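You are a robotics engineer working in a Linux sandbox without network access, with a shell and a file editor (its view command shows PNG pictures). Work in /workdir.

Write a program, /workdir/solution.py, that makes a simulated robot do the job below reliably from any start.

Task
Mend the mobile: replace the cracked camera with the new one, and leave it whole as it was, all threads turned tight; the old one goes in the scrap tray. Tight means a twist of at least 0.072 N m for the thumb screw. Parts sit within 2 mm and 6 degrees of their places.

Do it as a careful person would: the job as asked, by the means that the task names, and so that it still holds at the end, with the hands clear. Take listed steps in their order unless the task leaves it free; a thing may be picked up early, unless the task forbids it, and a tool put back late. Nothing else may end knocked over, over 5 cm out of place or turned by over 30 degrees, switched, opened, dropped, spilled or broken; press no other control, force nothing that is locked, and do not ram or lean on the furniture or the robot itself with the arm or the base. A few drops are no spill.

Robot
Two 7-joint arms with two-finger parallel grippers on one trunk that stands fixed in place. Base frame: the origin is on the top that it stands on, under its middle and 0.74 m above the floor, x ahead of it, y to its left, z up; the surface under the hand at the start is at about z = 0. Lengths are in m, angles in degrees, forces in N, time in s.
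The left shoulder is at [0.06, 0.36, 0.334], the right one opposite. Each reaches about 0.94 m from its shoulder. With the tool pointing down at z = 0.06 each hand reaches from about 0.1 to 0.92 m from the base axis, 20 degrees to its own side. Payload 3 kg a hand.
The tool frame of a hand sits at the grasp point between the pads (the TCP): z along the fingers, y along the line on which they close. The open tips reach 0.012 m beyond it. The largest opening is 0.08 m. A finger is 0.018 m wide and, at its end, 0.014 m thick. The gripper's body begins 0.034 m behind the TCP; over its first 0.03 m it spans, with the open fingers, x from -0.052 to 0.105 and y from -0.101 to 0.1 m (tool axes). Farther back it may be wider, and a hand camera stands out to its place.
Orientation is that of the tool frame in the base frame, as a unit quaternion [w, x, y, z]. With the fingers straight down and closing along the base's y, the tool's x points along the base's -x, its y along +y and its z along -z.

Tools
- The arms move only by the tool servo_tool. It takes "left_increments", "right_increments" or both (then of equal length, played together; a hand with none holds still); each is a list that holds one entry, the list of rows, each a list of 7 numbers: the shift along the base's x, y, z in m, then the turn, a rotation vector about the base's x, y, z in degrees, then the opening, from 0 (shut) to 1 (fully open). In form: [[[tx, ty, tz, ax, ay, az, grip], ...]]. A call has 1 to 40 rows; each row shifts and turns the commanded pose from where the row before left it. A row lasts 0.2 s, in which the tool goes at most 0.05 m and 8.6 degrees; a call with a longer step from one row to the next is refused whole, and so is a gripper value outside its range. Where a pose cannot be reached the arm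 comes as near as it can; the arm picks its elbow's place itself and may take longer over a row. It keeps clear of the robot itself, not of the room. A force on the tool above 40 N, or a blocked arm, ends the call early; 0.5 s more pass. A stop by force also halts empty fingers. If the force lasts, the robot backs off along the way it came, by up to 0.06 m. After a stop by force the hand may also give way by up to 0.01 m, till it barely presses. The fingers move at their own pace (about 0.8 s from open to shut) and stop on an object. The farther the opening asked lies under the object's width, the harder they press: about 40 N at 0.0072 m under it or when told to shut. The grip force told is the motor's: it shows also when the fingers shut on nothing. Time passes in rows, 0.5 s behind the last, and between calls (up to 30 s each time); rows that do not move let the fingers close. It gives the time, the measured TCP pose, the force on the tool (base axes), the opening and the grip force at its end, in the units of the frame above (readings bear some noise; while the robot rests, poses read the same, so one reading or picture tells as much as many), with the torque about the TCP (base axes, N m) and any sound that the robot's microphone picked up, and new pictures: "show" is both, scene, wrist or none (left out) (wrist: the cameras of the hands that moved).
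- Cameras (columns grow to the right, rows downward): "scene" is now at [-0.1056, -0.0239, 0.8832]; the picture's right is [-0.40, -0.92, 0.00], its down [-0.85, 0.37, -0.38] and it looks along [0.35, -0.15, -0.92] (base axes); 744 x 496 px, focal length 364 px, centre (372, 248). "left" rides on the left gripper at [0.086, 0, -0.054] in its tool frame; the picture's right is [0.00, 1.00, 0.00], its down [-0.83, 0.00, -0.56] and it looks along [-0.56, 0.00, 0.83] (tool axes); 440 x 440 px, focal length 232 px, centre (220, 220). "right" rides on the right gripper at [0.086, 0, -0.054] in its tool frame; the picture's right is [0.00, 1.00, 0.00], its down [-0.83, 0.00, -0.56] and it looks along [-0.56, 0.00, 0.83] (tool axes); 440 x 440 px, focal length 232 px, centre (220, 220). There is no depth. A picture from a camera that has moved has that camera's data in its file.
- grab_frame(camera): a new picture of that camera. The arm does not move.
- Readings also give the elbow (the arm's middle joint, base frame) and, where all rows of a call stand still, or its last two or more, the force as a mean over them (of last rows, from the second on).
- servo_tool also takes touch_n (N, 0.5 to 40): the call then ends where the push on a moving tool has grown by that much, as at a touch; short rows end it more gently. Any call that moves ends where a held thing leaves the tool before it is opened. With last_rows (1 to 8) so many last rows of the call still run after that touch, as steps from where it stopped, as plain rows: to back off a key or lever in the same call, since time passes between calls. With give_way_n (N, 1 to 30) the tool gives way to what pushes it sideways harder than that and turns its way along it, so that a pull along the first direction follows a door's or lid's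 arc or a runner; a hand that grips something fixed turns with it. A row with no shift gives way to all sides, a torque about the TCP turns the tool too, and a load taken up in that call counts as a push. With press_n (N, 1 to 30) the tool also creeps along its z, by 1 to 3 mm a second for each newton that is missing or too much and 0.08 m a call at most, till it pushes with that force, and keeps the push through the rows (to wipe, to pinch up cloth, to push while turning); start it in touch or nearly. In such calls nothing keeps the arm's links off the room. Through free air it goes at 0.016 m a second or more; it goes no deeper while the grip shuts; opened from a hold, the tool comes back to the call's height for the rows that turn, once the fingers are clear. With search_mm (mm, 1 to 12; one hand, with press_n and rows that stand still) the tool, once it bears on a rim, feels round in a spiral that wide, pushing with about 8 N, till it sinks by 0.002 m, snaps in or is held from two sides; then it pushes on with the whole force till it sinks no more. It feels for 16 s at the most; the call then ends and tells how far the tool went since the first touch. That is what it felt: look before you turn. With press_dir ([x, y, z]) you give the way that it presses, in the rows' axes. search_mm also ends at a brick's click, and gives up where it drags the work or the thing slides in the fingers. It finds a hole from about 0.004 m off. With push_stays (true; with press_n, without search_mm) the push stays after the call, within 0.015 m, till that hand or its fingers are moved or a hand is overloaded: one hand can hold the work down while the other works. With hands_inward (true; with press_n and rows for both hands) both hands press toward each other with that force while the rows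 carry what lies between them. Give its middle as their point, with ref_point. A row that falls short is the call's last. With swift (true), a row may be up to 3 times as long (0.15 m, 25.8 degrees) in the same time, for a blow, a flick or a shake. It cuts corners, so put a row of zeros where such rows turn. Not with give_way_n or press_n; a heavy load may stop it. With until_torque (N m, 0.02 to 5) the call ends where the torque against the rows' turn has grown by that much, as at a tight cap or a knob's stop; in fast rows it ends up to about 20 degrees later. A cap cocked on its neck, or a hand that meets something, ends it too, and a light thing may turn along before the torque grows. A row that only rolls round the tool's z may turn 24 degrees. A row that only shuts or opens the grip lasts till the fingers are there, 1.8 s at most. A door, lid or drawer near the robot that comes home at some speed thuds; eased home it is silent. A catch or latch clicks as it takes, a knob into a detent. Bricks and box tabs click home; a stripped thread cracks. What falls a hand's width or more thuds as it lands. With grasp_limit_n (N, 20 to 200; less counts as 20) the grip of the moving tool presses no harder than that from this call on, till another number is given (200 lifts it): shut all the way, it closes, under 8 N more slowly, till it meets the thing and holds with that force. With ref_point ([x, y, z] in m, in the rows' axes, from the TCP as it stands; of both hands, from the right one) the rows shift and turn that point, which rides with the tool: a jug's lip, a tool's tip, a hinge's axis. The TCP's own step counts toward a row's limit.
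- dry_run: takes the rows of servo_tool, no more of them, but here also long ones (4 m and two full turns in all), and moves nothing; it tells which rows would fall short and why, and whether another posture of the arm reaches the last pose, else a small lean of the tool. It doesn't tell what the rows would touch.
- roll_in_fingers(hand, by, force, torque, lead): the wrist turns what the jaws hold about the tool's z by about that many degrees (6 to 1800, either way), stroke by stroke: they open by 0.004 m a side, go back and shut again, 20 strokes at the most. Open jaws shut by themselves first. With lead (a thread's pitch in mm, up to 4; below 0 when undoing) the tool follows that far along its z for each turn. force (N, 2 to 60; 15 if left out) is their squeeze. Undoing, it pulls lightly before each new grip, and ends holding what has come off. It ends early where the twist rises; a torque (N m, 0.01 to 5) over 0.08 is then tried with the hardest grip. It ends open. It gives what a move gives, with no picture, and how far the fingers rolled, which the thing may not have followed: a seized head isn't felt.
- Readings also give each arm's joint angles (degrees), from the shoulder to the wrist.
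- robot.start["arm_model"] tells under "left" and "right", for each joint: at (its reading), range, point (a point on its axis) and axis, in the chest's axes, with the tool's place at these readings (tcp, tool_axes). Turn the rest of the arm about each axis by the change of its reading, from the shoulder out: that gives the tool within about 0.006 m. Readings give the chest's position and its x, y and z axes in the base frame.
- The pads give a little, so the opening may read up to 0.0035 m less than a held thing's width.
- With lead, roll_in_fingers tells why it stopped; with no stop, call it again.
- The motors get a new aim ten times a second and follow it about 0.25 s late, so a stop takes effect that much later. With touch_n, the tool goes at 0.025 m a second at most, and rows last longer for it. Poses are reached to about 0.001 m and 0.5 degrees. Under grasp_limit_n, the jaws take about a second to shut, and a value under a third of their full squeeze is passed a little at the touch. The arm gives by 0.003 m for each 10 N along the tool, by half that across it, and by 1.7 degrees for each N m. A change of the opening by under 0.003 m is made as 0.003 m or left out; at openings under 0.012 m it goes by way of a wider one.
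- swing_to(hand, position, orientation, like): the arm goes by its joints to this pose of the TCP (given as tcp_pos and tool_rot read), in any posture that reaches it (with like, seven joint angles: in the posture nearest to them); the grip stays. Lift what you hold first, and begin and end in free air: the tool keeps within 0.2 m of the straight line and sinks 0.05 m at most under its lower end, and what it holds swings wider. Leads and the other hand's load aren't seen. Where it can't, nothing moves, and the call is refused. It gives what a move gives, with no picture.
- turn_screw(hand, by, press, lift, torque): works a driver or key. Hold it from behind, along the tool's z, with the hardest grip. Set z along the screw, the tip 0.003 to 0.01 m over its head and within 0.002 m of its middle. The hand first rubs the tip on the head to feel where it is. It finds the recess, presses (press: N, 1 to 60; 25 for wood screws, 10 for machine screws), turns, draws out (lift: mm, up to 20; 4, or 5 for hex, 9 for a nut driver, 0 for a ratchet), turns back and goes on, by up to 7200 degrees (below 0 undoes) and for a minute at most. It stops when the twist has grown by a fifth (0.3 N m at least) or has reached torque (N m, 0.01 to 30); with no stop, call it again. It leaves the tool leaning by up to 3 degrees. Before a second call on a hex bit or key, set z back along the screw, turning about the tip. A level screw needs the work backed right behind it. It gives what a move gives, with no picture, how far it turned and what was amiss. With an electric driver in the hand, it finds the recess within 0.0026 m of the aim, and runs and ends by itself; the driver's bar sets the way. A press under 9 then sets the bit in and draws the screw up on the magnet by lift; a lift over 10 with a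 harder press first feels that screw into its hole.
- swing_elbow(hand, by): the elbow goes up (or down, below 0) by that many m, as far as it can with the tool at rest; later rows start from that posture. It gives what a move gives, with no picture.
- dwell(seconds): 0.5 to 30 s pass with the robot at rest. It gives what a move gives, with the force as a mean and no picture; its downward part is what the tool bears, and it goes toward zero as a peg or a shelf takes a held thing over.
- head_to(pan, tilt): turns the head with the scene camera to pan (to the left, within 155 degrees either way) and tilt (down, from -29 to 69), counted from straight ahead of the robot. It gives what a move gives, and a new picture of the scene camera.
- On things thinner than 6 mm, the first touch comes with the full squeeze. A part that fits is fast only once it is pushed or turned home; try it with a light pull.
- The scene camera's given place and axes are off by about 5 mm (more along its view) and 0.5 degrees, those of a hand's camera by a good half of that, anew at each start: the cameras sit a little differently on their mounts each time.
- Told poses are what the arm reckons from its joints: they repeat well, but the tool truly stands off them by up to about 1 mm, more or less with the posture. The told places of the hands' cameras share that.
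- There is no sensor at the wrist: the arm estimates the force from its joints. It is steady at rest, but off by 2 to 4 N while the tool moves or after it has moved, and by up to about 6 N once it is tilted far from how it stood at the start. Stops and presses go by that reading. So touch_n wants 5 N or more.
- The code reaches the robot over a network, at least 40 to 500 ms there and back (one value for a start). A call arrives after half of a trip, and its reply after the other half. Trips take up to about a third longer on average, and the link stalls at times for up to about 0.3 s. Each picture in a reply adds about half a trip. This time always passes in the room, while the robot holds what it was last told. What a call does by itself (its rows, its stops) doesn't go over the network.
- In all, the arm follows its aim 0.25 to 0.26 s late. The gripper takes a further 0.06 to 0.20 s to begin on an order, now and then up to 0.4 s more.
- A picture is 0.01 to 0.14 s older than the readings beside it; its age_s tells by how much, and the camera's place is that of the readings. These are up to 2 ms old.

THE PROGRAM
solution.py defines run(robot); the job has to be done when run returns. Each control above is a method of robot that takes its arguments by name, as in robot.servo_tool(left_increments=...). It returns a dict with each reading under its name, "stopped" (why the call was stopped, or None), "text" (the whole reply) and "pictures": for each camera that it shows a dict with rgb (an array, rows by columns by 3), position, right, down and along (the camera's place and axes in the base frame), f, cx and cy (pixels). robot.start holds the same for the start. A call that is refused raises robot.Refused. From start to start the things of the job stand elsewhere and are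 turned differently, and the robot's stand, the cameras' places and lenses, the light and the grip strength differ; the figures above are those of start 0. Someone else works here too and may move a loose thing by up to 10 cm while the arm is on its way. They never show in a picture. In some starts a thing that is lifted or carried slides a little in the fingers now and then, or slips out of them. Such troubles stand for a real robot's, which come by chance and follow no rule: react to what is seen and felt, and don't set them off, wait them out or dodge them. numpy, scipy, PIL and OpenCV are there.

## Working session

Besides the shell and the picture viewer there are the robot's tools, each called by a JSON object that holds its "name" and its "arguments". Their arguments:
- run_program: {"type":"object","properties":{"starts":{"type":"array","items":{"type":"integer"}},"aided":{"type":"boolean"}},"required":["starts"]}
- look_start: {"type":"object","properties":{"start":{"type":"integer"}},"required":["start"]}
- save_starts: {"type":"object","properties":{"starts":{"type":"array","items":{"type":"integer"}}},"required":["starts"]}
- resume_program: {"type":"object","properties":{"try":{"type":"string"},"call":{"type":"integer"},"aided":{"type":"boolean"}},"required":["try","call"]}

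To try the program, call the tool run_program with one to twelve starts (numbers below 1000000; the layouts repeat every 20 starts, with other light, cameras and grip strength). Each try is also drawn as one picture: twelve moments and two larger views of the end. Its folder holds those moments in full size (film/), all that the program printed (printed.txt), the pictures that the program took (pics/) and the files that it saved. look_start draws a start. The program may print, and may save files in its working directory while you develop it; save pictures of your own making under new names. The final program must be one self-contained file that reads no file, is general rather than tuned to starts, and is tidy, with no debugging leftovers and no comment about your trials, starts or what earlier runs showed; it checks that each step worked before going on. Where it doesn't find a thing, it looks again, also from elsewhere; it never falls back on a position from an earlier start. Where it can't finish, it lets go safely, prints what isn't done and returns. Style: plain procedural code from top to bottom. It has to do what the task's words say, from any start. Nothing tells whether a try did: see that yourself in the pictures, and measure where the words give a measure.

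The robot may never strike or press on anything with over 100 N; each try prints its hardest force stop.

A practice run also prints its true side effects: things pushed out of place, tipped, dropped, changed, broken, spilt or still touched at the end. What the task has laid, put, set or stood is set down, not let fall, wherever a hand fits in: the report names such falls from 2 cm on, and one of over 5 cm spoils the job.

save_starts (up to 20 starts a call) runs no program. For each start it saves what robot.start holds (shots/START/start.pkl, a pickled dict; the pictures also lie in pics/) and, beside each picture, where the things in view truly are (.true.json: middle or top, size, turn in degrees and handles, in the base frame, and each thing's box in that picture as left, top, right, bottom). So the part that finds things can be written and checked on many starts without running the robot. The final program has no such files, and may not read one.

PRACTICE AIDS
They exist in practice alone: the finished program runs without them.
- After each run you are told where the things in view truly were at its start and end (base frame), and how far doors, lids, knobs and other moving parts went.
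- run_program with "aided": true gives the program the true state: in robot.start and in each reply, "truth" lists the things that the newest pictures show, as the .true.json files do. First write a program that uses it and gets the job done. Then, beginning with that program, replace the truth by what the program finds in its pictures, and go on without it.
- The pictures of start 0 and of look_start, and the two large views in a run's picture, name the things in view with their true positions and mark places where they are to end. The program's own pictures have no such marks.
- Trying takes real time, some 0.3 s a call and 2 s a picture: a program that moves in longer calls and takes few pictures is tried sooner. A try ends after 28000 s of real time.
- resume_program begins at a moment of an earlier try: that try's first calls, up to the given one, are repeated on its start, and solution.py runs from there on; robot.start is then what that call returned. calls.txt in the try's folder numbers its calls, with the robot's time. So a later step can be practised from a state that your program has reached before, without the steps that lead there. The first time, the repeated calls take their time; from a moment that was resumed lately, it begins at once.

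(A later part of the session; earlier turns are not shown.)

```bash
cd /workdir && cat src/c_job.py && cat src/hook.py && cat build.sh && ls runs | tail -20
```

```text
# ---------------------------------------------------------------- the screws

def look_at_screw(job, side, yaw):
    """Looks from over a screw. Updates the mobile's pose, and returns the height of the head over the cover."""
    arm = job['right']
    for z, turn in ((TRAVEL_Z, 0), (TRAVEL_Z + 0.015, 90)):
        hole = job['mobile'] @ frame(side * SCREW_X)
        travel(job, arm, frame(*hole[:2, 3], z, yaw + turn), SCREW['opening'])
        view = look(arm)
        cover = find_near(view, COVER, job['mobile'], share=0.5)
        if cover is None or not is_closed(cover):
            continue
        job['mobile'] = job['cover'] = level(cover, COVER_Z)
        heads = [fit(view, SCREW, cover @ frame(side * SCREW_X, 0, height, yaw + turn - yaw_of(cover)), SCREW['free'])
                 for height in np.arange(0.008, 0.018, 0.0015)]
        head, seen = max(heads, key=lambda result: result[1])
        if seen >= 0.55:
            return head[2, 3] - cover[2, 3]
    raise Unfinished('a thumb screw is not seen in its hole in the closed cover')


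def is_closed(cover):
    return abs(cover[2, 3] - COVER_Z) < 0.001 and tilt_of(cover) < 1.2


def screw_yaw(job):
    """The heading, across the mobile, from which a screw is looked at."""
    return yaw_of(turned_like(job['mobile'] @ frame(yaw=90), frame(), 180))


def straddle_screw(job, side, height, way):
    """Puts the open fingers round a head of this height, with the wrist wound up for strokes that way."""
    arm, hole = job['right'], job['mobile'] @ frame(side * SCREW_X)
    hand = frame(*hole[:2, 3], COVER_Z + max(height + 0.0045, 0.013), easy_yaw(arm, hole) - 132 * way)
    reach(arm, level(hand, TRAVEL_Z), SCREW['opening'])
    reach(arm, raised(hand, 0.014))
    if not move(arm, hand, pace=0.004, touch_n=9):
        raise Unfinished('the fingers do not get round a thumb screw')


def strokes(arm, count, way, squeeze):
    """Turns a screw by strokes of 264 degrees, out (1) or in (-1), with the hand following its pitch."""
    for _ in range(count):
        inside = arm['pose'][2, 3] > COVER_Z + 0.0135 if way < 0 else arm['pose'][2, 3] < COVER_Z + 0.0175
        climbs = np.diff(np.round(inside * way * PITCH / 15 * np.arange(12), 4))
        rows = ([[0, 0, 0, 0, 0, 0, 0]] + [[0, 0, climb, 0, 0, 24 * way, 0] for climb in climbs]
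                + [[0, 0, 0, 0, 0, 0, SCREW['opening']]] + [[0, 0, 0, 0, 0, -24 * way, SCREW['opening']]] * 11)
        if not servo(arm, rows, grasp_limit_n=squeeze):
            set_grip(arm, SCREW['opening'])
            return


def comes_free(job):
    """Lifts the screw between the fingers a little, and sees whether the mobile stays behind."""
    arm = job['right']
    set_grip(arm, 0, grasp_limit_n=20)
    down, held = arm['pose'], grips(arm, SCREW)
    move(arm, raised(down, 0.0025), pace=0.001)
    cover = find_near(look(arm), COVER, job['mobile'], share=0.45)
    move(arm, down, pace=0.001)
    set_grip(arm, SCREW['opening'])
    return held and cover is not None and placed(cover, [[SCREW_X, 0, 0], [-SCREW_X, 0, 0]])[:, 2].max() < COVER_Z + 0.001


def undo_screws(job):
    """Turns both screws out of their threads. They stay in the cover's holes, where they cannot get lost."""
    arm = job['right']
    for side in (-1, 1):
        for count in (9, 3, 3, 6):
            height = look_at_screw(job, side, screw_yaw(job))
            straddle_screw(job, side, height, 1)
            strokes(arm, count, 1, 200)
            if comes_free(job):
                break
        else:
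            raise Unfinished('a thumb screw does not come out of its thread')


def tighten(arm):
    """Turns the screw between the fingers till it takes the twist, then once more till the pads slip on it."""
    reply = arm['robot'].roll_in_fingers(hand=arm['side'], by=720, force=20, torque=TWIST, lead=1000 * PITCH)
    arm['grip'] = SCREW['opening']
    if 'rose to the torque' not in (read(arm, reply) or ''):
        return False
    servo(arm, [[0, 0, 0, 0, 0, 0, 0]] + [[0, 0, 0, 0, 0, -8, 0]] * 4 + [[0, 0, 0, 0, 0, 0, SCREW['opening']]],
          grasp_limit_n=28)
    return True


def do_up_screws(job):
    arm = job['right']
    for side in (1, -1):
        height = look_at_screw(job, side, screw_yaw(job))
        for _ in range(TRIES):
            straddle_screw(job, side, height, -1)
            strokes(arm, int(np.clip(height - HEAD_HEIGHT + 0.001, 0, THREAD_LENGTH + 0.0002) / PITCH * 360 / 264), -1, 20)
            tight = tighten(arm)
            height = look_at_screw(job, side, screw_yaw(job))
            if tight and height < HEAD_HEIGHT + 0.001:
                break
        else:
            raise Unfinished('a thumb screw does not get tight')


# ---------------------------------------------------------------- the steps of the job

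def survey(job):
    """Finds the mat and the mobile with the head, and gauges both hand cameras on the mobile's cover."""
    for arm in (job['left'], job['right']):
        rise_to(arm, 0.36)
    for arm in (job['left'], job['right']):
        park(arm)
    for pan, tilt in ((0, 66), (-30, 62), (30, 62), (0, 50)):
        view = make_view(job['robot'].head_to(pan=pan, tilt=tilt)['pictures']['scene'])
        mats = patches(view, is_teal, frame(0.35, 0, MAT_Z), 0.06)
        covers = patches(view, is_yellow, level(mats[0][0], COVER_Z), 0.003) if mats else []
        if covers:
            break
    else:
        raise Unfinished('the mobile is not seen on a work mat')
    mat, length, width = mats[0]
    corners = placed(mat, [[x * length, y * width, 0] for x in (-0.5, 0.5) for y in (-0.5, 0.5)])
    job['back'] = corners[:, 0].max() + 0.04
    job['cover'] = covers[0][0]
    tray = spot(view, TRAY, mat)
    job['scrap tray'] = mat if tray is None else tray
    specks = [pose for pose, length, _ in patches(view, lambda rgb: ~is_teal(rgb), level(mat, 0.019), 0.00015)
              if length < 0.035]
    job['new camera'] = specks[0] if specks else mat
    for arm in (job['left'], job['right']):
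        gauge_camera(job, arm)
    job['cracked camera'] = job['mobile'] @ frame(POCKET_X, 0, POCKET_Z)


def gauge_camera(job, arm):
    """Looks at the cover from four sides to learn just how a hand's camera sits on its mount."""
    for z in (SEARCH_Z, SEARCH_Z + 0.04, SEARCH_Z + 0.08):
        travel(job, arm, frame(*job['cover'][:2, 3], z), 1.0)
        views = [look(arm)]
        cover = spot(views[0], COVER, job['cover'])
        if cover is None:
            continue
        for yaw, height in ((80, 0.08), (160, 0.07), (230, 0.1)):
            travel(job, arm, frame(*cover[:2, 3], height, yaw * arm['sign']))
            views.append(look(arm))
        result = calibrate(views, cover)
        if result is not None:
            arm['mount'], job['cover'] = result
            job['mobile'] = job['cover']
            return
    raise Unfinished(f"the {arm['side']} hand's camera does not see the mobile well")


def free_spot(job):
    """A bare place on the mat for the cover and the fingers round it, on the side away from the tray if there is one."""
    arm, mobile, size = job['right'], job['mobile'], 0.002
    away = 1 if job['scrap tray'][1, 3] <= mobile[1, 3] else -1
    for side, margin in ((away, 0.018), (away, 0.006), (-away, 0.006)):
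        middle = frame(0, 0.17 * side) @ level(mobile, MAT_Z)
        travel(job, arm, frame(middle[0, 3] + 0.03, middle[1, 3], SWING_Z), 1.0)
        view = look(arm)
        rgb, points, inside = from_above(view, view['rgb'], middle, 90, size)
        bare = cv2.medianBlur(np.uint8(inside & is_teal(rgb)), 3)
        footprint = np.ones((int((0.108 + 2 * margin) / size), int((0.132 + 2 * margin) / size)), np.uint8)
        spots = points[cv2.erode(bare, footprint, borderValue=0) > 0]
        spots = spots[(spots[:, 0] < job['back'] - 0.13) & (np.linalg.norm(spots - arm['shoulder'][:3, 3], axis=1) > 0.31)]
        if len(spots):
            x, y, _ = spots[np.linalg.norm(spots - middle[:3, 3], axis=1).argmin()]
            return frame(x, y, MAT_Z + COVER['height'], yaw_of(mobile))
    raise Unfinished('there is no room on the mat for the cover')


def take_off_cover(job):
    arm = job['right']
    for _ in range(TRIES):
        goal = free_spot(job)
        if pick(job, arm, COVER):
            set_down(job, arm, goal)
        cover = seek(job, COVER)
        if abs(cover[2, 3] - goal[2, 3]) < 0.002 and tilt_of(cover) < 2 and apart(cover, goal) < 0.03:
            return
    raise Unfinished('the cover does not get onto the mat')


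def look_inside(job, arm):
    """Looks into the open mobile and updates its pose. Returns the view and the pose of the camera's pocket."""
    for z in (0.085, 0.105):
        hands = [level(job['mobile'] @ frame(0.03, 0, 0, yaw) if yaw == 0 else job['mobile'] @ frame(-0.03, 0, 0, yaw), z)
                 for yaw in (0, 180)]
        travel(job, arm, max(hands, key=lambda hand: handiness(job, arm, hand)), 1.0)
        view = look(arm)
        mobile = match(view, OPEN_MOBILE, [job['mobile']])
        if mobile is not None:
            job['mobile'] = mobile
            return view, mobile @ frame(POCKET_X, 0, POCKET_Z)
    raise Unfinished('the open mobile does not look as it should')


def handier_way(job, arm, goal):
    """A goal for the held camera as it is or turned half round, whichever suits the arm."""
    return max(goal, goal @ frame(yaw=180), key=lambda pose: handiness(job, arm, pose @ np.linalg.inv(arm['in_hand'])))


def put_in_tray(job, arm):
    """Sets the held camera down in the middle of the tray, once the tray is seen to be still there."""
    for _ in range(TRIES):
        goal = handier_way(job, arm, job['scrap tray'] @ frame(z=OLD_CAMERA['height'], yaw=90))
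        if not carry(job, arm, goal @ frame(0.035)):
            return
        tray = spot(look(arm), TRAY, goal)
        if tray is not None and apart(tray, goal) < 0.012:
            set_down(job, arm, goal)
            return
        if tray is None:
            tray = seek(job, TRAY)
        job['scrap tray'] = tray
    raise Unfinished('the scrap tray does not stay in sight')


def scrap_old_camera(job):
    park(job['right'])
    seek(job, TRAY)
    for _ in range(TRIES):
        arm = arm_for(job, job['scrap tray'])
        if pick(job, arm, OLD_CAMERA):
            put_in_tray(job, arm)
        camera = seek(job, OLD_CAMERA)
        x, y, z = placed(np.linalg.inv(seek(job, TRAY)), camera[:3, 3])
        if abs(x) < 0.042 and abs(y) < 0.03:
            return
    raise Unfinished('the cracked camera does not get into the tray')


def camera_is_seated(job, arm):
    view, pocket = look_inside(job, arm)
    camera = match(view, NEW_CAMERA, [pocket], FLAT)
    return (camera is not None and not is_cracked(view, camera)
            and close_to(turned_like(camera, pocket, 90), pocket, 0.0012, 4))


def seat_new_camera(job):
    for _ in range(TRIES):
        arm = arm_for(job, seek(job, NEW_CAMERA))
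        _, pocket = look_inside(job, arm)
        if (pick(job, arm, NEW_CAMERA) and set_down(job, arm, handier_way(job, arm, pocket))
                and camera_is_seated(job, arm)):
            return
    raise Unfinished('the new camera does not go into its pocket')


def put_on_cover(job):
    arm = job['right']
    for _ in range(TRIES):
        if not camera_is_seated(job, arm):
            seat_new_camera(job)
            continue
        seek(job, COVER)
        if not pick(job, arm, COVER):
            continue
        if set_down(job, arm, job['mobile']):
            cover = find_near(look(arm), COVER, job['mobile'])
            if cover is not None and is_closed(cover) and close_to(cover, job['mobile'], 0.003, 3):
                job['mobile'] = job['cover'] = level(cover, COVER_Z)
                return
        seek(job, COVER)
        take_off_cover(job)
    raise Unfinished('the cover does not sit down on the mobile')


def withdraw(arm):
    """Sets down what a hand still holds, and takes the hand out of the way."""
    if arm['load'] is not None:
        move(arm, raised(arm['pose'], 0.015 - arm['pose'][2, 3]), pace=0.002, touch_n=7)
        release(arm, arm['load'])
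    elif arm['grip'] == 0:
        set_grip(arm, SCREW['opening'])
    park(arm)


def run(robot):
    job = dict(robot=robot, left=make_arm(robot, 'left'), right=make_arm(robot, 'right'))
    steps = [('find the mobile', survey),
             ('undo the screws', undo_screws),
             ('take off the cover', take_off_cover),
             ('put the cracked camera in the scrap tray', scrap_old_camera),
             ('seat the new camera', seat_new_camera),
             ('put on the cover', put_on_cover),
             ('tighten the screws', do_up_screws)]
    for done, (_, step) in enumerate(steps):
        try:
            step(job)
        except (Unfinished, robot.Refused) as reason:
            print(f"Stopped because {reason}. Not done: {', '.join(name for name, _ in steps[done:])}.")
            break
    else:
        print('The mobile is mended.')
    for arm in (job['left'], job['right']):
        try:
            withdraw(arm)
        except (Unfinished, robot.Refused) as reason:
            print(f"The {arm['side']} hand is not back in its place: {reason}.")


# ======== practice-only logging hook
import pickle as _pk, traceback as _tb, sys as _sys
_LOG, _S = [], dict(t=0, truth=None, out=open('trace.txt', 'w', buffering=1))
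def _p(*a): print('%6.1f' % _S['t'], *a, file=_S['out'])
def _d(P):
    if P is None: return 'None'
    return '[%.1f %.1f %.1f | %.1f %.1f %.1f]' % (*(P[:3, 3] * 1000), *Rotation.from_matrix(P[:3, :3]).as_euler('ZYX', degrees=True))
def _who(n=2):
    f = _sys._getframe(n); out = []
    while f is not None and len(out) < 3:
        if f.f_code.co_name in _MINE: out.append(f.f_code.co_name)
        f = f.f_back
    return '<'.join(out)
_MINE = {k for k, v in list(globals().items()) if callable(v) and not k.startswith('_')} - {'servo', 'run'}
class _Proxy:
    def __init__(s, r): s._r = r; s.start = r.start; s.Refused = r.Refused; s.n = 0
    def __getattr__(s, k):
        f = getattr(s._r, k)
        def g(**kw):
            r = f(**kw); s.n += 1
            _S['t'] = r.get('time_s', _S['t'])
            if r.get('pictures'): _S['truth'] = r.get('truth'); _S['pic'] = list(r['pictures'].values())[0]
            h = kw.get('hand') or ('left' if 'left_increments' in kw else 'right' if 'right_increments' in kw else None)
            if h:
                extra = [l for l in r['text'].split('\n') if not l.startswith(('left', 'right', 'time', 'chest', 'head', 'stopped', 'stops so'))]
                _p('  #%d' % s.n, _who(), h[0], r[h + '_tcp_pos'], 'w', r[h + '_gripper_width'], 'F', r[h + '_ft_force'], 'J', [round(j) for j in r[h + '_joint angles']], '!! ' + r['stopped'] if r['stopped'] else '', *(['>>'] + extra if extra else []))
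            return r
        return g
_NAMES = {'cover': 'yellow back cover', 'open mobile': 'rugged mobile'}
def _true(name):
    return [(t['centre'][:2], t['foot_top_z'][1], t['yaw'], t['tilt']) for t in _S['truth'] or [] if t['name'] == _NAMES.get(name, name)]
_mv = make_view
def make_view(picture, tcp=None, mount=np.zeros(6)):
    v = _mv(picture, tcp, mount); v['n'] = len(_LOG)
    _LOG.append(dict(tag=_who(), hand='-', pic=picture, pos=None if tcp is None else np.round(tcp, 4).tolist(), mount=mount, truth=_S['truth'], t=_S['t']))
    return v
_look = look
def look(arm):
    v = _look(arm); _LOG[-1].update(hand=arm['side'], H=arm['pose'], in_hand=arm['in_hand'], width=arm['width']); return v
_fit = fit
def fit(*a):
    r = _fit(*a); _S['share'] = max(_S.get('share', 0), r[1]); return r
def _wrap(name):
    f = globals()[name]
    def g(view, thing, *a, **k):
        _S['share'] = 0
        r = f(view, thing, *a, **k)
        if not (name == 'match' and _sys._getframe(1).f_code.co_name in ('find_near', 'spot', 'calibrate')):
            _p('v%d' % view['n'], name, _who(), thing['name'], _d(r), '%.2f' % _S['share'], 'true', _true(thing['name']))
        return r
    globals()[name] = g
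for _n in ('match', 'spot', 'find_near'): _wrap(_n)
def _wrap2(name, show):
    f = globals()[name]
    def g(*a, **k):
        r = f(*a, **k); _p('=', name, show(r, *a)); return r
    globals()[name] = g
_wrap2('calibrate', lambda r, *a: r and (np.round(r[0][:3] * 1000, 1), np.round(np.degrees(r[0][3:]), 2), _d(r[1])))
_wrap2('look_at_screw', lambda r, *a: ('%.1f' % (r * 1000), _true('thumb screw')))
_wrap2('comes_free', lambda r, *a: r)
_wrap2('check_load', lambda r, job, arm: (r, _d(arm['in_hand'])))
_wrap2('free_spot', lambda r, *a: _d(r))
_wrap2('camera_is_seated', lambda r, *a: r)
_wrap2('set_down', lambda r, job, arm, goal: (r, _d(goal)))
_run = run
def run(robot):
    try:
        _run(_Proxy(robot))
    except Exception:
        _tb.print_exc(file=_sys.stdout)
    finally:
        _pk.dump(_LOG, open('log.pkl', 'wb'))
#!/bin/sh
cd /workdir
cat src/a_see.py src/b_move.py src/c_job.py > src/final.py
if [ "$1" = final ]; then cp src/final.py solution.py; else cat src/final.py src/hook.py $2 > solution.py; fi
python3 -m py_compile solution.py && wc -l solution.py
008_start0
009_start0
010_start0
011_start0
012_start0
013_start0
014_start20
014_start21
014_start23
014_start28
014_start31
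014_start34
015_start22
015_start25
015_start27
015_start30
016_start21
016_start25
016_start29
016_start38
```

```bash
cd /workdir && for s in 21 38; do echo == $s; grep -v "^ *[0-9.]*   #" runs/016_start$s/trace.txt | cut -c1-200 | tail -n +20; grep '!!' runs/016_start$s/trace.txt | cut -c1-220; done
```

```text
== 21
 224.6 = set_down (True, '[295.8 249.8 23.0 | -89.8 0.0 0.0]')
 228.0 v17 spot seek<take_off_cover cover [299.7 249.5 23.3 | -88.1 0.1 -0.1] 0.99 true [([0.299, 0.249], 0.023, -88.0, 0)]
 239.3 v18 spot seek<scrap_old_camera scrap tray [254.0 -111.8 10.0 | 66.0 0.0 0.0] 0.00 true [([0.254, -0.112], 0.028, -114.0, 0)]
 243.2 v19 find_near pick<scrap_old_camera cracked camera [295.3 49.3 29.3 | -89.5 0.0 0.0] 0.87 true [([0.295, 0.047], 0.028, -90.0, 0)]
 250.1 v20 find_near check_load<pick<scrap_old_camera cracked camera [295.8 46.4 52.4 | -89.5 -1.0 0.0] 0.85 true [([0.296, 0.047], 0.053, -90.0, 0)]
 250.1 = check_load (True, '[1.6 -0.2 -4.7 | 0.2 -0.9 0.1]')
 253.9 v21 find_near check_load<carry<put_in_tray cracked camera [286.0 -126.1 53.6 | -23.8 -0.0 0.1] 0.87 true [([0.284, -0.126], 0.055, -24.0, 1)]
 253.9 = check_load (True, '[1.6 -0.2 -4.7 | 0.2 -0.9 0.1]')
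 255.2 v22 spot put_in_tray<scrap_old_camera scrap tray [264.1 -116.3 10.0 | 66.0 0.0 0.0] 0.00 true [([0.254, -0.112], 0.028, -114.0, 0)]
 257.6 v23 find_near check_load<carry<set_down cracked camera [254.3 -112.2 53.0 | -23.3 0.4 0.3] 0.85 true [([0.253, -0.112], 0.054, -24.0, 1)]
 257.6 = check_load (True, '[1.6 -0.2 -4.7 | 0.2 -0.9 0.1]')
 265.6 = set_down (True, '[254.0 -111.8 23.0 | -24.0 0.0 0.0]')
 270.9 v24 spot seek<scrap_old_camera cracked camera [254.9 -107.1 32.0 | -24.2 0.0 0.0] 0.67 true [([0.252, -0.112], 0.023, -25.0, 0)]
 273.3 v25 spot seek<scrap_old_camera scrap tray [254.4 -110.9 10.0 | 66.0 0.0 0.0] 0.00 true [([0.254, -0.112], 0.028, -114.0, 0)]
 276.3 v26 spot seek<seat_new_camera new camera None 0.42 true [([0.162, -0.102], 0.019, -5.0, 0)]
 280.4 v27 spot seek<seat_new_camera new camera None 0.40 true [([0.162, -0.102], 0.019, -5.0, 0)]
 284.8 v28 spot seek<seat_new_camera new camera None 0.44 true [([0.162, -0.102], 0.019, -5.0, 0)]
 289.1 v29 spot seek<seat_new_camera new camera None 0.85 true [([0.162, -0.102], 0.019, -5.0, 0)]
 293.3 v30 spot seek<seat_new_camera new camera None 0.37 true [([0.162, -0.102], 0.019, -5.0, 0)]
 298.1 v31 spot seek<seat_new_camera new camera [168.7 -93.5 32.0 | -4.2 0.0 0.0] 0.60 true [([0.162, -0.102], 0.019, -5.0, 0)]
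 301.3 v32 match look_inside<seat_new_camera open mobile [295.3 80.7 32.0 | -89.2 0.0 0.0] 0.95 true [([0.296, 0.08], 0.029, -90.0, 0)]
 306.5 v33 find_near pick<seat_new_camera new camera [162.5 -101.3 19.0 | -4.9 0.0 0.0] 0.79 true [([0.162, -0.102], 0.019, -5.0, 0)]
 308.7 v34 find_near pick<seat_new_camera new camera [162.1 -101.2 18.2 | -4.1 0.0 0.0] 0.85 true [([0.162, -0.102], 0.019, -5.0, 0)]
 316.0 v35 find_near check_load<pick<seat_new_camera new camera [161.2 -100.7 52.7 | 175.8 -1.2 -0.1] 0.87 true [([0.162, -0.102], 0.054, -5.0, 0)]
 316.0 = check_load (True, '[1.5 -0.2 -4.5 | -0.1 -1.0 -0.2]')
 320.8 v36 find_near check_load<carry<set_down new camera [295.9 47.3 52.5 | -89.2 0.7 -0.4] 0.87 true [([0.296, 0.048], 0.054, 91.0, 2)]
 320.8 = check_load (True, '[1.5 -0.2 -4.5 | -0.1 -1.0 -0.2]')
 328.3 = set_down (True, '[295.7 47.7 28.0 | -89.2 0.0 0.0]')
 330.8 v37 match look_inside<camera_is_seated<seat_new_camera open mobile [295.4 81.4 32.0 | -89.3 0.0 0.0] 0.89 true [([0.295, 0.081], 0.029, -90.0, 0)]
 330.8 v37 match camera_is_seated<seat_new_camera new camera [295.7 48.9 28.0 | -88.8 0.0 0.0] 0.87 true [([0.295, 0.048], 0.028, 91.0, 0)]
 330.8 = camera_is_seated True
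 340.8 v38 match look_inside<camera_is_seated<put_on_cover open mobile [295.4 77.6 32.0 | -90.3 0.0 0.0] 0.65 true [([0.295, 0.081], 0.029, -90.0, 0)]
 340.8 v38 match camera_is_seated<put_on_cover new camera [295.2 48.2 28.0 | -90.0 0.0 0.0] 0.87 true [([0.295, 0.048], 0.028, 91.0, 0)]
 340.8 = camera_is_seated False
 343.2 v39 spot seek<seat_new_camera<put_on_cover new camera [296.2 46.5 32.0 | -89.9 0.0 0.0] 0.81 true [([0.295, 0.048], 0.028, 91.0, 0)]
 346.0 v40 match look_inside<seat_new_camera<put_on_cover open mobile [295.5 77.1 32.0 | -90.3 0.0 0.0] 0.66 true [([0.295, 0.081], 0.029, -90.0, 0)]
 349.5 v41 find_near pick<seat_new_camera<put_on_cover new camera [295.9 47.8 28.2 | -90.4 0.0 0.0] 0.87 true [([0.295, 0.048], 0.028, 91.0, 0)]
 351.7 v42 find_near pick<seat_new_camera<put_on_cover new camera [295.7 47.8 28.4 | -90.2 0.0 0.0] 0.87 true [([0.295, 0.048], 0.028, 91.0, 0)]
 358.8 v43 find_near check_load<pick<seat_new_camera new camera [295.4 49.2 52.8 | 89.6 -1.3 -0.1] 0.87 true [([0.295, 0.048], 0.054, 90.0, 0)]
 358.8 = check_load (True, '[0.1 0.0 -4.0 | 0.0 0.0 0.0]')
 361.0 v44 find_near check_load<carry<set_down new camera [295.5 45.7 52.8 | 89.1 -1.3 0.3] 0.87 true [([0.295, 0.045], 0.054, 90.0, 0)]
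 361.0 = check_load (True, '[0.1 0.0 -4.0 | 0.0 0.0 0.0]')
 367.8 = set_down (True, '[295.3 44.1 28.0 | 89.7 0.0 0.0]')
 371.3 v45 match look_inside<camera_is_seated<seat_new_camera open mobile [295.8 77.1 32.0 | -90.2 0.0 0.0] 0.68 true [([0.295, 0.081], 0.029, -90.0, 0)]
 371.3 v45 match camera_is_seated<seat_new_camera<put_on_cover new camera [295.3 48.5 28.0 | -90.5 0.0 0.0] 0.73 true [([0.295, 0.046], 0.032, 90.0, 15)]
 371.3 = camera_is_seated False
 373.8 v46 spot seek<seat_new_camera<put_on_cover new camera [294.6 54.4 19.0 | 88.8 0.0 0.0] 0.67 true [([0.295, 0.046], 0.032, 90.0, 15)]
 376.5 v47 match look_inside<seat_new_camera<put_on_cover open mobile [295.5 77.0 32.0 | -90.3 0.0 0.0] 0.66 true [([0.295, 0.081], 0.029, -90.0, 0)]
 379.8 v48 find_near pick<seat_new_camera<put_on_cover new camera [295.7 47.6 29.6 | 89.2 14.0 0.1] 0.83 true [([0.295, 0.046], 0.032, 90.0, 15)]
 382.1 v49 find_near pick<seat_new_camera<put_on_cover new camera [295.8 49.8 29.8 | 88.3 0.0 0.0] 0.81 true [([0.295, 0.046], 0.032, 90.0, 15)]
 389.3 v50 find_near check_load<pick<seat_new_camera new camera None 0.50 true [([0.295, 0.046], 0.058, 87.0, 15)]
 389.3 = check_load (True, '[-0.4 0.0 -4.0 | 0.0 0.0 0.0]')
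 391.7 v51 find_near check_load<carry<set_down new camera [295.4 40.7 54.3 | 87.4 11.0 0.2] 0.62 true [([0.295, 0.04], 0.057, 88.0, 15)]
 391.7 = check_load (True, '[-4.2 0.1 -2.7 | -2.1 10.8 0.2]')
 394.4 v52 find_near check_load<carry<set_down new camera [295.6 46.2 52.8 | 90.3 4.9 0.2] 0.75 true [([0.295, 0.044], 0.054, 91.0, 5)]
 394.4 = check_load (True, '[-2.2 0.0 -3.2 | -1.4 15.6 0.7]')
 396.6 v53 find_near check_load<carry<set_down new camera [294.9 44.2 53.0 | 89.7 -0.2 0.1] 0.75 true [([0.295, 0.043], 0.054, 90.0, 1)]
 396.6 = check_load (True, '[-2.2 0.0 -3.2 | -1.4 15.6 0.7]')
 403.4 = set_down (True, '[295.3 44.0 28.0 | 89.7 0.0 0.0]')
 406.6 v54 match look_inside<camera_is_seated<seat_new_camera open mobile [295.8 77.1 32.0 | -90.2 0.0 0.0] 0.66 true [([0.295, 0.081], 0.029, -90.0, 0)]
 406.6 v54 match camera_is_seated<seat_new_camera<put_on_cover new camera None 0.27 true [([0.295, 0.044], 0.033, 88.0, 17)]
 406.6 = camera_is_seated False
 409.0 v55 spot seek<seat_new_camera<put_on_cover new camera [296.2 46.9 32.0 | 86.8 0.0 0.0] 0.67 true [([0.295, 0.044], 0.033, 88.0, 17)]
 411.7 v56 match look_inside<seat_new_camera<put_on_cover open mobile [295.4 77.1 32.0 | -90.3 0.0 0.0] 0.69 true [([0.295, 0.081], 0.029, -90.0, 0)]
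 415.4 v57 find_near pick<seat_new_camera<put_on_cover new camera [295.9 46.6 30.3 | 88.1 14.0 0.3] 0.88 true [([0.295, 0.044], 0.033, 88.0, 17)]
 417.9 v58 find_near pick<seat_new_camera<put_on_cover new camera [295.9 46.4 29.5 | 88.0 14.0 0.3] 0.88 true [([0.295, 0.044], 0.033, 88.0, 17)]
 422.0 v59 find_near pick<seat_new_camera<put_on_cover new camera [295.9 46.3 30.3 | 88.1 14.0 0.2] 0.83 true [([0.295, 0.044], 0.033, 88.0, 17)]
 429.6 v60 find_near check_load<pick<seat_new_camera new camera [295.1 47.5 53.5 | 87.9 15.5 0.2] 0.87 true [([0.295, 0.045], 0.058, 89.0, 17)]
 429.6 = check_load (True, '[1.4 0.0 -5.1 | -0.2 1.5 -0.0]')
 432.2 v61 find_near check_load<carry<set_down new camera [295.6 44.1 52.8 | 89.3 0.4 -0.1] 0.85 true [([0.295, 0.043], 0.054, 90.0, 2)]
 432.2 = check_load (True, '[1.4 0.0 -5.1 | -0.2 1.5 -0.0]')
 439.1 = set_down (True, '[295.2 44.1 28.0 | 89.7 0.0 0.0]')
 442.1 v62 match look_inside<camera_is_seated<seat_new_camera open mobile [295.2 77.3 32.0 | -90.6 0.0 0.0] 0.66 true [([0.295, 0.081], 0.029, -90.0, 0)]
 442.1 v62 match camera_is_seated<seat_new_camera<put_on_cover new camera [295.0 46.0 28.0 | -89.2 0.0 0.0] 0.73 true [([0.295, 0.045], 0.032, 92.0, 17)]
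 442.1 = camera_is_seated False
 444.6 v63 spot seek<seat_new_camera<put_on_cover new camera [295.7 47.3 32.0 | 90.2 0.0 0.0] 0.65 true [([0.295, 0.045], 0.032, 92.0, 17)]
 447.5 v64 match look_inside<seat_new_camera<put_on_cover open mobile [295.2 77.2 32.0 | -90.5 0.0 0.0] 0.64 true [([0.295, 0.081], 0.029, -90.0, 0)]
 450.9 v65 find_near pick<seat_new_camera<put_on_cover new camera [295.4 47.3 29.5 | 91.3 14.0 0.3] 0.85 true [([0.295, 0.045], 0.032, 92.0, 17)]
 453.1 v66 find_near pick<seat_new_camera<put_on_cover new camera [295.4 46.8 30.1 | 91.4 14.0 0.1] 0.87 true [([0.295, 0.045], 0.032, 92.0, 17)]
 457.3 v67 find_near pick<seat_new_camera<put_on_cover new camera [295.4 46.6 29.8 | 91.3 14.0 0.1] 0.88 true [([0.295, 0.045], 0.032, 92.0, 17)]
 464.7 v68 find_near check_load<pick<seat_new_camera new camera [295.3 45.7 54.4 | 92.7 12.8 -0.2] 0.67 true [([0.295, 0.045], 0.057, 93.0, 17)]
 464.7 = check_load (True, '[0.5 0.0 -2.2 | 0.6 12.8 -0.2]')
 467.4 v69 find_near check_load<carry<set_down new camera [295.1 47.1 52.9 | 88.8 -7.1 -0.2] 0.60 true [([0.295, 0.045], 0.054, 89.0, 5)]
 467.4 = check_load (True, '[2.8 0.0 -2.5 | 0.1 5.1 -0.5]')
 469.8 v70 find_near check_load<carry<set_down new camera [294.3 41.5 53.6 | 89.7 7.4 1.2] 0.65 true [([0.294, 0.041], 0.056, 90.0, 12)]
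 469.8 = check_load (True, '[0.3 0.0 -2.1 | 0.2 12.7 0.6]')
 472.1 v71 find_near check_load<carry<set_down new camera [295.6 46.3 52.7 | 89.5 3.1 3.1] 0.73 true [([0.295, 0.044], 0.054, 90.0, 4)]
 472.1 = check_load (True, '[2.8 -0.2 -2.7 | 0.1 15.7 3.7]')
 222.1   #99 move<set_down<take_off_cover r [0.2958, 0.2507, 0.0213] w 0.0574 F [0.8, 0.3, 0.3] J [66, 45, 3, 100, -3, 35, -20] !! stopped in row 25 (right hand): the force on the tool changed by as much as was asked; th
 263.3   #131 move<set_down<put_in_tray l [0.2527, -0.1109, 0.0267] w 0.0173 F [-0.5, 0.3, -0.4] J [75, 29, -6, 133, 11, 19, 35] !! stopped in row 20 (left hand): the force on the tool changed by as much as was asked; th
 325.8   #179 move<set_down<seat_new_camera l [0.2956, 0.0485, 0.0314] w 0.0173 F [-0.5, 0.6, 0.1] J [63, 18, -7, 155, 10, 8, -43] !! stopped in row 17 (left hand): the force on the tool changed by as much as was asked; 
 365.6   #214 move<set_down<seat_new_camera r [0.2954, 0.0442, 0.0358] w 0.0173 F [-1.4, -0.4, 1.5] J [58, 23, 2, 142, -2, 15, -29] !! stopped in row 14 (right hand): the force on the tool changed by as much as was asked
 401.2   #250 move<set_down<seat_new_camera r [0.295, 0.0448, 0.0351] w 0.0173 F [0.7, 1.6, 0.7] J [37, 26, 21, 148, 6, -7, -42] !! stopped in row 14 (right hand): the force on the tool changed by as much as was asked; t
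 436.8   #285 move<set_down<seat_new_camera r [0.2953, 0.0428, 0.0359] w 0.0173 F [0.7, -1.9, 1.5] J [53, 23, 5, 143, -5, 13, -28] !! stopped in row 15 (right hand): the force on the tool changed by as much as was asked;
 475.7   #325 move<withdraw r [0.295, 0.0436, 0.0333] w 0.0174 F [0.9, -0.6, 1.1] J [41, 25, 16, 148, 1, -3, -35] !! stopped in row 14 (right hand): the force on the tool changed by as much as was asked; the commanded po
== 38
 230.4 = set_down (True, '[294.8 200.5 23.0 | -89.5 0.0 0.0]')
 232.7 v17 spot seek<take_off_cover cover [295.4 200.6 23.2 | -89.7 -0.0 0.1] 0.99 true [([0.296, 0.2], 0.023, -90.0, 0)]
 244.4 v18 spot seek<scrap_old_camera scrap tray [375.0 -191.0 10.0 | 90.0 0.0 0.0] 0.00 true [([0.375, -0.19], 0.028, -90.0, 0)]
 249.2 v19 find_near pick<scrap_old_camera cracked camera [294.9 -1.5 28.9 | -89.4 0.0 0.0] 0.90 true [([0.295, -0.003], 0.028, -90.0, 0)]
 256.6 v20 find_near check_load<pick<scrap_old_camera cracked camera [295.4 -4.4 52.2 | -89.4 -0.2 -0.2] 0.83 true [([0.295, -0.003], 0.053, -89.0, 0)]
 256.6 = check_load (True, '[1.7 0.1 -5.1 | -0.1 -0.3 -0.2]')
 261.1 v21 find_near check_load<carry<put_in_tray cracked camera [409.9 -190.6 53.5 | 0.3 -1.5 2.0] 0.83 true [([0.408, -0.191], 0.055, 0.0, 0)]
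 261.1 = check_load (True, '[1.7 0.1 -5.1 | -0.1 -0.3 -0.2]')
 262.6 v22 spot put_in_tray<scrap_old_camera scrap tray [376.0 -190.0 10.0 | 90.0 0.0 0.0] 0.00 true [([0.375, -0.19], 0.028, -90.0, 0)]
 265.1 v23 find_near check_load<carry<set_down cracked camera [375.3 -190.9 52.9 | 0.3 -1.2 0.2] 0.85 true [([0.374, -0.191], 0.054, 0.0, 0)]
 265.1 = check_load (True, '[1.7 0.1 -5.1 | -0.1 -0.3 -0.2]')
 273.8 = set_down (True, '[375.0 -191.0 23.0 | -0.0 0.0 0.0]')
 277.4 v24 spot seek<scrap_old_camera cracked camera [369.2 -188.5 32.0 | 0.2 0.0 0.0] 0.75 true [([0.373, -0.191], 0.023, 0.0, 0)]
 280.0 v25 spot seek<scrap_old_camera scrap tray [376.0 -191.0 10.0 | 90.0 0.0 0.0] 0.00 true [([0.375, -0.19], 0.028, -90.0, 0)]
 290.0 v26 spot seek<seat_new_camera new camera [202.8 122.4 19.0 | 63.7 0.0 0.0] 1.00 true [([0.203, 0.122], 0.019, -26.0, 0)]
 293.2 v27 match look_inside<seat_new_camera open mobile None 0.60 true [([0.295, 0.03], 0.029, -90.0, 0)]
 295.6 v28 match look_inside<seat_new_camera open mobile [294.5 30.5 32.0 | -89.6 0.0 0.0] 0.90 true [([0.295, 0.03], 0.029, -90.0, 0)]
 300.4 v29 find_near pick<seat_new_camera new camera [201.3 123.4 17.5 | 64.2 0.0 0.0] 0.88 true [([0.203, 0.122], 0.019, -26.0, 0)]
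 308.4 v30 find_near check_load<pick<seat_new_camera new camera [201.3 123.4 52.6 | 154.7 -1.9 0.3] 0.87 true [([0.203, 0.122], 0.054, -26.0, 0)]
 308.4 = check_load (True, '[0.7 -0.2 -4.5 | 0.3 -1.9 0.6]')
 312.3 v31 find_near check_load<carry<set_down new camera [294.6 -1.8 53.1 | 89.8 -4.4 -0.4] 0.81 true [([0.295, -0.004], 0.055, -90.0, 2)]
 312.3 = check_load (True, '[0.7 -0.2 -4.5 | 0.3 -1.9 0.6]')
 319.9 = set_down (True, '[294.7 -2.5 28.0 | 90.4 0.0 0.0]')
 323.6 v32 match look_inside<camera_is_seated<seat_new_camera open mobile [294.5 27.6 32.0 | -89.6 0.0 0.0] 0.67 true [([0.295, 0.03], 0.029, -90.0, 0)]
 323.6 v32 match camera_is_seated<seat_new_camera new camera [295.1 -2.5 28.0 | -90.0 0.0 0.0] 1.00 true [([0.295, -0.003], 0.028, -90.0, 0)]
 323.6 = camera_is_seated False
 326.1 v33 spot seek<seat_new_camera new camera [295.5 -4.3 32.0 | 90.0 0.0 0.0] 0.88 true [([0.295, -0.003], 0.028, -90.0, 0)]
 328.9 v34 match look_inside<seat_new_camera open mobile [294.4 27.0 32.0 | -89.5 0.0 0.0] 0.63 true [([0.295, 0.03], 0.029, -90.0, 0)]
 332.3 v35 find_near pick<seat_new_camera new camera [295.0 -2.6 28.1 | 90.4 0.0 0.0] 1.00 true [([0.295, -0.003], 0.028, -90.0, 0)]
 334.7 v36 find_near pick<seat_new_camera new camera [294.9 -2.4 28.3 | 90.3 0.0 0.0] 0.87 true [([0.295, -0.003], 0.028, -90.0, 0)]
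 342.6 v37 find_near check_load<pick<seat_new_camera new camera [294.6 -0.6 52.0 | 90.3 -4.2 0.4] 0.79 true [([0.295, -0.003], 0.053, -90.0, 0)]
 342.6 = check_load (True, '[1.8 -0.1 -4.6 | -0.2 -4.2 0.3]')
 344.9 v38 find_near check_load<carry<set_down new camera [294.7 -6.8 53.1 | 90.6 3.1 0.2] 0.85 true [([0.295, -0.009], 0.055, -89.0, 4)]
 344.9 = check_load (True, '[1.8 -0.1 -4.6 | -0.2 -4.2 0.3]')
 352.2 = set_down (True, '[294.6 -6.0 28.0 | 90.5 0.0 0.0]')
 355.8 v39 match look_inside<camera_is_seated<seat_new_camera open mobile None 0.62 true [([0.295, 0.03], 0.029, -90.0, 0)]
 358.1 v40 match look_inside<camera_is_seated<seat_new_camera open mobile [295.3 30.4 32.0 | -90.0 0.0 0.0] 0.75 true [([0.295, 0.03], 0.029, -90.0, 0)]
 358.1 v40 match camera_is_seated<seat_new_camera new camera [295.3 -4.8 28.0 | -89.5 0.0 0.0] 0.71 true [([0.295, -0.006], 0.033, -90.0, 18)]
 358.1 = camera_is_seated False
 360.8 v41 spot seek<seat_new_camera new camera [294.4 2.7 19.0 | 90.4 0.0 0.0] 0.58 true [([0.295, -0.006], 0.033, -90.0, 18)]
 363.5 v42 match look_inside<seat_new_camera open mobile [295.4 27.3 32.0 | -90.1 0.0 0.0] 0.70 true [([0.295, 0.03], 0.029, -90.0, 0)]
 368.1 v43 find_near pick<seat_new_camera new camera [295.3 -3.5 29.9 | 89.5 14.0 -0.2] 0.87 true [([0.295, -0.006], 0.033, -90.0, 18)]
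 370.6 v44 find_near pick<seat_new_camera new camera [295.3 -2.9 29.0 | 90.2 14.0 -0.6] 0.85 true [([0.295, -0.006], 0.033, -90.0, 18)]
 378.3 v45 find_near check_load<pick<seat_new_camera new camera [295.9 -4.5 55.1 | 93.0 13.2 2.0] 0.69 true [([0.296, -0.006], 0.058, -87.0, 17)]
 378.3 = check_load (True, '[0.5 -0.3 -2.4 | 0.6 13.6 1.8]')
 381.3 v46 find_near check_load<carry<set_down new camera [295.4 -1.2 52.8 | 88.4 10.2 -0.5] 0.67 true [([0.296, -0.006], 0.054, -91.0, 4)]
 381.3 = check_load (True, '[4.8 -0.2 -3.5 | -0.6 23.6 0.9]')
 384.1 v47 find_near check_load<carry<set_down new camera [295.7 -6.5 54.1 | 92.1 7.0 -0.8] 0.63 true [([0.296, -0.01], 0.054, -90.0, 6)]
 384.1 = check_load (True, '[4.5 -0.5 -2.4 | 2.4 30.5 1.5]')
 386.7 v48 find_near check_load<carry<set_down new camera None 0.42 true [([0.295, -0.008], 0.053, -92.0, 13)]
 386.7 = check_load (True, '[4.5 -0.5 -2.4 | 2.4 30.5 1.5]')
 393.2 = set_down (True, '[295.4 -5.7 28.0 | 89.9 0.0 0.0]')
 396.9 v49 match look_inside<camera_is_seated<seat_new_camera open mobile [295.6 30.9 32.0 | -89.8 0.0 0.0] 0.85 true [([0.296, 0.03], 0.029, -90.0, 0)]
 396.9 v49 match camera_is_seated<seat_new_camera new camera [295.4 -1.9 28.0 | -94.3 0.0 0.0] 0.71 true [([0.295, -0.005], 0.032, -94.0, 16)]
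 396.9 = camera_is_seated False
 399.5 v50 spot seek<seat_new_camera new camera [294.6 3.7 19.0 | 85.6 0.0 0.0] 0.60 true [([0.295, -0.005], 0.032, -94.0, 16)]
 402.5 v51 match look_inside<seat_new_camera open mobile [295.7 30.6 32.0 | -89.7 0.0 0.0] 0.84 true [([0.296, 0.03], 0.029, -90.0, 0)]
 406.9 v52 find_near pick<seat_new_camera new camera [295.3 -3.0 30.5 | 86.3 14.0 0.2] 0.81 true [([0.295, -0.005], 0.032, -94.0, 16)]
 409.6 v53 find_near pick<seat_new_camera new camera [295.3 -2.7 29.7 | 86.1 14.0 0.1] 0.87 true [([0.295, -0.005], 0.032, -94.0, 16)]
 413.9 v54 find_near pick<seat_new_camera new camera [295.3 -2.9 30.3 | 86.3 14.0 -0.3] 0.79 true [([0.295, -0.005], 0.032, -94.0, 16)]
 421.6 v55 find_near check_load<pick<seat_new_camera new camera [295.4 -1.6 54.2 | 85.9 14.2 -0.7] 0.87 true [([0.295, -0.005], 0.058, -94.0, 16)]
 421.6 = check_load (True, '[2.0 -0.1 -5.4 | -0.6 0.2 -0.3]')
 424.4 v56 find_near check_load<carry<set_down new camera [295.4 -2.6 53.2 | 90.2 0.7 0.1] 0.87 true [([0.296, -0.005], 0.055, -89.0, 2)]
 424.4 = check_load (True, '[2.0 -0.1 -5.4 | -0.6 0.2 -0.3]')
 432.0 = set_down (True, '[295.8 -2.4 28.0 | 90.3 0.0 0.0]')
 435.6 v57 match look_inside<camera_is_seated<seat_new_camera open mobile [295.5 27.6 32.0 | -90.0 0.0 0.0] 0.62 true [([0.295, 0.03], 0.029, -90.0, 0)]
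 435.6 v57 match camera_is_seated<seat_new_camera new camera [295.1 -2.5 28.0 | -90.4 0.0 0.0] 0.87 true [([0.295, -0.003], 0.028, -91.0, 0)]
 435.6 = camera_is_seated False
 438.2 v58 spot seek<seat_new_camera new camera [294.0 1.7 19.0 | 89.5 0.0 0.0] 0.73 true [([0.295, -0.003], 0.028, -91.0, 0)]
 441.2 v59 match look_inside<seat_new_camera open mobile None 0.60 true [([0.295, 0.03], 0.029, -90.0, 0)]
 443.7 v60 match look_inside<seat_new_camera open mobile [295.4 30.6 32.0 | -90.1 0.0 0.0] 0.79 true [([0.295, 0.03], 0.029, -90.0, 0)]
 447.1 v61 find_near pick<seat_new_camera new camera [294.8 -3.0 28.9 | 89.6 0.0 0.0] 0.88 true [([0.295, -0.003], 0.028, -91.0, 0)]
 449.4 v62 find_near pick<seat_new_camera new camera [294.8 -2.5 28.5 | 89.2 0.0 0.0] 0.77 true [([0.295, -0.003], 0.028, -91.0, 0)]
 457.0 v63 find_near check_load<pick<seat_new_camera new camera [295.1 -0.6 51.9 | 88.7 -5.2 -0.5] 0.79 true [([0.295, -0.003], 0.053, -91.0, 0)]
 457.0 = check_load (True, '[1.4 -0.1 -4.6 | -0.4 -5.4 -0.4]')
 459.4 v64 find_near check_load<carry<set_down new camera [295.6 -3.4 53.2 | 90.3 2.9 1.0] 0.81 true [([0.296, -0.006], 0.056, -90.0, 5)]
 459.4 = check_load (True, '[1.4 -0.1 -4.6 | -0.4 -5.4 -0.4]')
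 467.0 = set_down (True, '[295.4 -2.4 28.0 | 89.9 0.0 0.0]')
 470.6 v65 match look_inside<camera_is_seated<seat_new_camera open mobile [295.2 30.2 32.0 | -90.0 0.0 0.0] 0.75 true [([0.295, 0.03], 0.029, -90.0, 0)]
 470.6 v65 match camera_is_seated<seat_new_camera new camera [295.1 -3.0 28.0 | -89.2 0.0 0.0] 0.87 true [([0.295, -0.003], 0.028, -89.0, 0)]
 470.6 = camera_is_seated True
 473.2 v66 match look_inside<camera_is_seated<put_on_cover open mobile [295.2 30.2 32.0 | -90.0 0.0 0.0] 0.76 true [([0.295, 0.03], 0.029, -90.0, 0)]
 473.2 v66 match camera_is_seated<put_on_cover new camera [295.1 -3.0 28.0 | -89.4 0.0 0.0] 0.87 true [([0.295, -0.003], 0.028, -89.0, 0)]
 473.2 = camera_is_seated True
 476.3 v67 spot seek<put_on_cover cover [295.5 200.6 23.3 | -89.7 -0.0 0.0] 0.99 true [([0.296, 0.2], 0.023, -90.0, 0)]
 480.3 v68 find_near pick<put_on_cover cover [295.5 200.5 23.1 | -89.7 0.0 0.0] 0.98 true [([0.296, 0.2], 0.023, -90.0, 0)]
 488.9 v69 find_near check_load<pick<put_on_cover cover [295.2 200.3 57.5 | -89.7 0.2 0.1] 0.76 true [([0.295, 0.2], 0.057, -90.0, 0)]
 488.9 = check_load (True, '[-0.0 -0.1 2.0 | 179.7 0.4 -0.0]')
 492.8 v70 find_near check_load<carry<set_down cover [295.4 30.7 57.1 | -90.1 -0.2 0.1] 0.92 true [([0.296, 0.03], 0.057, -90.0, 0)]
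 492.8 = check_load (True, '[-0.0 -0.1 2.0 | 179.7 0.4 -0.1]')
 500.6 = set_down (True, '[295.2 30.2 32.0 | -90.0 0.0 0.0]')
 501.8 v71 find_near put_on_cover cover [294.0 30.5 32.0 | -89.9 0.1 -0.0] 0.96 true [([0.294, 0.03], 0.032, -90.0, 0)]
 506.4 v72 find_near look_at_screw<do_up_screws cover [293.6 30.4 32.1 | -89.8 0.0 0.1] 0.91 true [([0.294, 0.03], 0.032, -90.0, 0)]
 506.4 = look_at_screw ('12.8', [([0.294, 0.085], 0.045, 112.0, 0), ([0.294, -0.026], 0.045, 112.0, 0)])
 598.4 v73 find_near look_at_screw<do_up_screws cover [294.7 29.8 32.2 | -90.6 0.0 0.1] 0.93 true [([0.295, 0.03], 0.032, -91.0, 0)]
 598.4 = look_at_screw ('8.7', [([0.296, 0.085], 0.045, 111.0, 0), ([0.294, -0.026], 0.041, 110.0, 0)])
 601.4 v74 find_near look_at_screw<do_up_screws cover [294.5 30.1 32.0 | -90.5 0.1 0.1] 0.93 true [([0.295, 0.03], 0.032, -91.0, 0)]
 601.4 = look_at_screw ('13.1', [([0.296, 0.085], 0.045, 111.0, 0), ([0.294, -0.026], 0.041, 110.0, 0)])
 688.9 v75 find_near look_at_screw<do_up_screws cover [294.5 31.0 31.9 | -90.3 0.1 0.1] 0.91 true [([0.295, 0.031], 0.032, -90.0, 0)]
 688.9 = look_at_screw ('9.1', [([0.295, 0.086], 0.041, 108.0, 0), ([0.294, -0.025], 0.041, 110.0, 0)])
 227.7   #99 move<set_down<take_off_cover r [0.2951, 0.2001, 0.0216] w 0.0576 F [-1.0, -0.7, 1.0] J [66, 39, 1, 112, -1, 29, -23] !! stopped in row 23 (right hand): the force on the tool changed by as much as was asked; 
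 271.5   #130 move<set_down<put_in_tray l [0.3736, -0.191, 0.027] w 0.0173 F [-1.3, -0.2, 2.5] J [70, 42, -10, 106, 12, 33, 53] !! stopped in row 22 (left hand): the force on the tool changed by as much as was asked; the
 317.6   #166 move<set_down<seat_new_camera r [0.2946, -0.0021, 0.0334] w 0.0173 F [-1.8, -2.7, 3.6] J [60, 20, -3, 148, -2, 13, -31] !! stopped in row 17 (right hand): the force on the tool changed by as much as was ask
 349.8   #196 move<set_down<seat_new_camera r [0.2953, -0.007, 0.035] w 0.0173 F [-0.5, -1.8, 2.5] J [60, 20, -3, 148, -5, 16, -29] !! stopped in row 15 (right hand): the force on the tool changed by as much as was asked
 390.9   #235 move<set_down<seat_new_camera r [0.2955, -0.0104, 0.0351] w 0.0173 F [-2.2, -3.7, 1.7] J [2, 38, 43, 159, 1, -28, -56] !! stopped in row 11 (right hand): the force on the tool changed by as much as was aske
 429.6   #270 move<set_down<seat_new_camera r [0.2958, -0.0032, 0.0342] w 0.0173 F [-1.6, -0.7, 2.1] J [49, 20, 6, 149, -9, 11, -28] !! stopped in row 17 (right hand): the force on the tool changed by as much as was aske
 464.7   #303 move<set_down<seat_new_camera r [0.2952, -0.0022, 0.0335] w 0.0173 F [-1.7, -0.5, 2.2] J [51, 21, 4, 146, -14, 19, -22] !! stopped in row 17 (right hand): the force on the tool changed by as much as was ask
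 498.1   #329 move<set_down<put_on_cover r [0.2949, 0.0301, 0.0301] w 0.0574 F [0.0, -1.9, 1.0] J [50, 23, 7, 143, -13, 14, -22] !! stopped in row 17 (right hand): the force on the tool changed by as much as was asked; t
 590.1   #348 tighten<do_up_screws r [0.2944, -0.0258, 0.0453] w 0.0239 F [-1.1, -1.1, -0.4] J [37, 17, 14, 152, -19, 12, -77] !! the twist at the wrist rose to the torque asked for >> fingers rolled: 65.0 strokes: 4
 681.1   #368 tighten<do_up_screws r [0.2953, 0.0863, 0.0454] w 0.0232 F [-2.7, -1.0, 1.3] J [43, 26, 16, 134, -19, 21, -43] !! the twist at the wrist rose to the torque asked for >> fingers rolled: 164.0 strokes: 3
```

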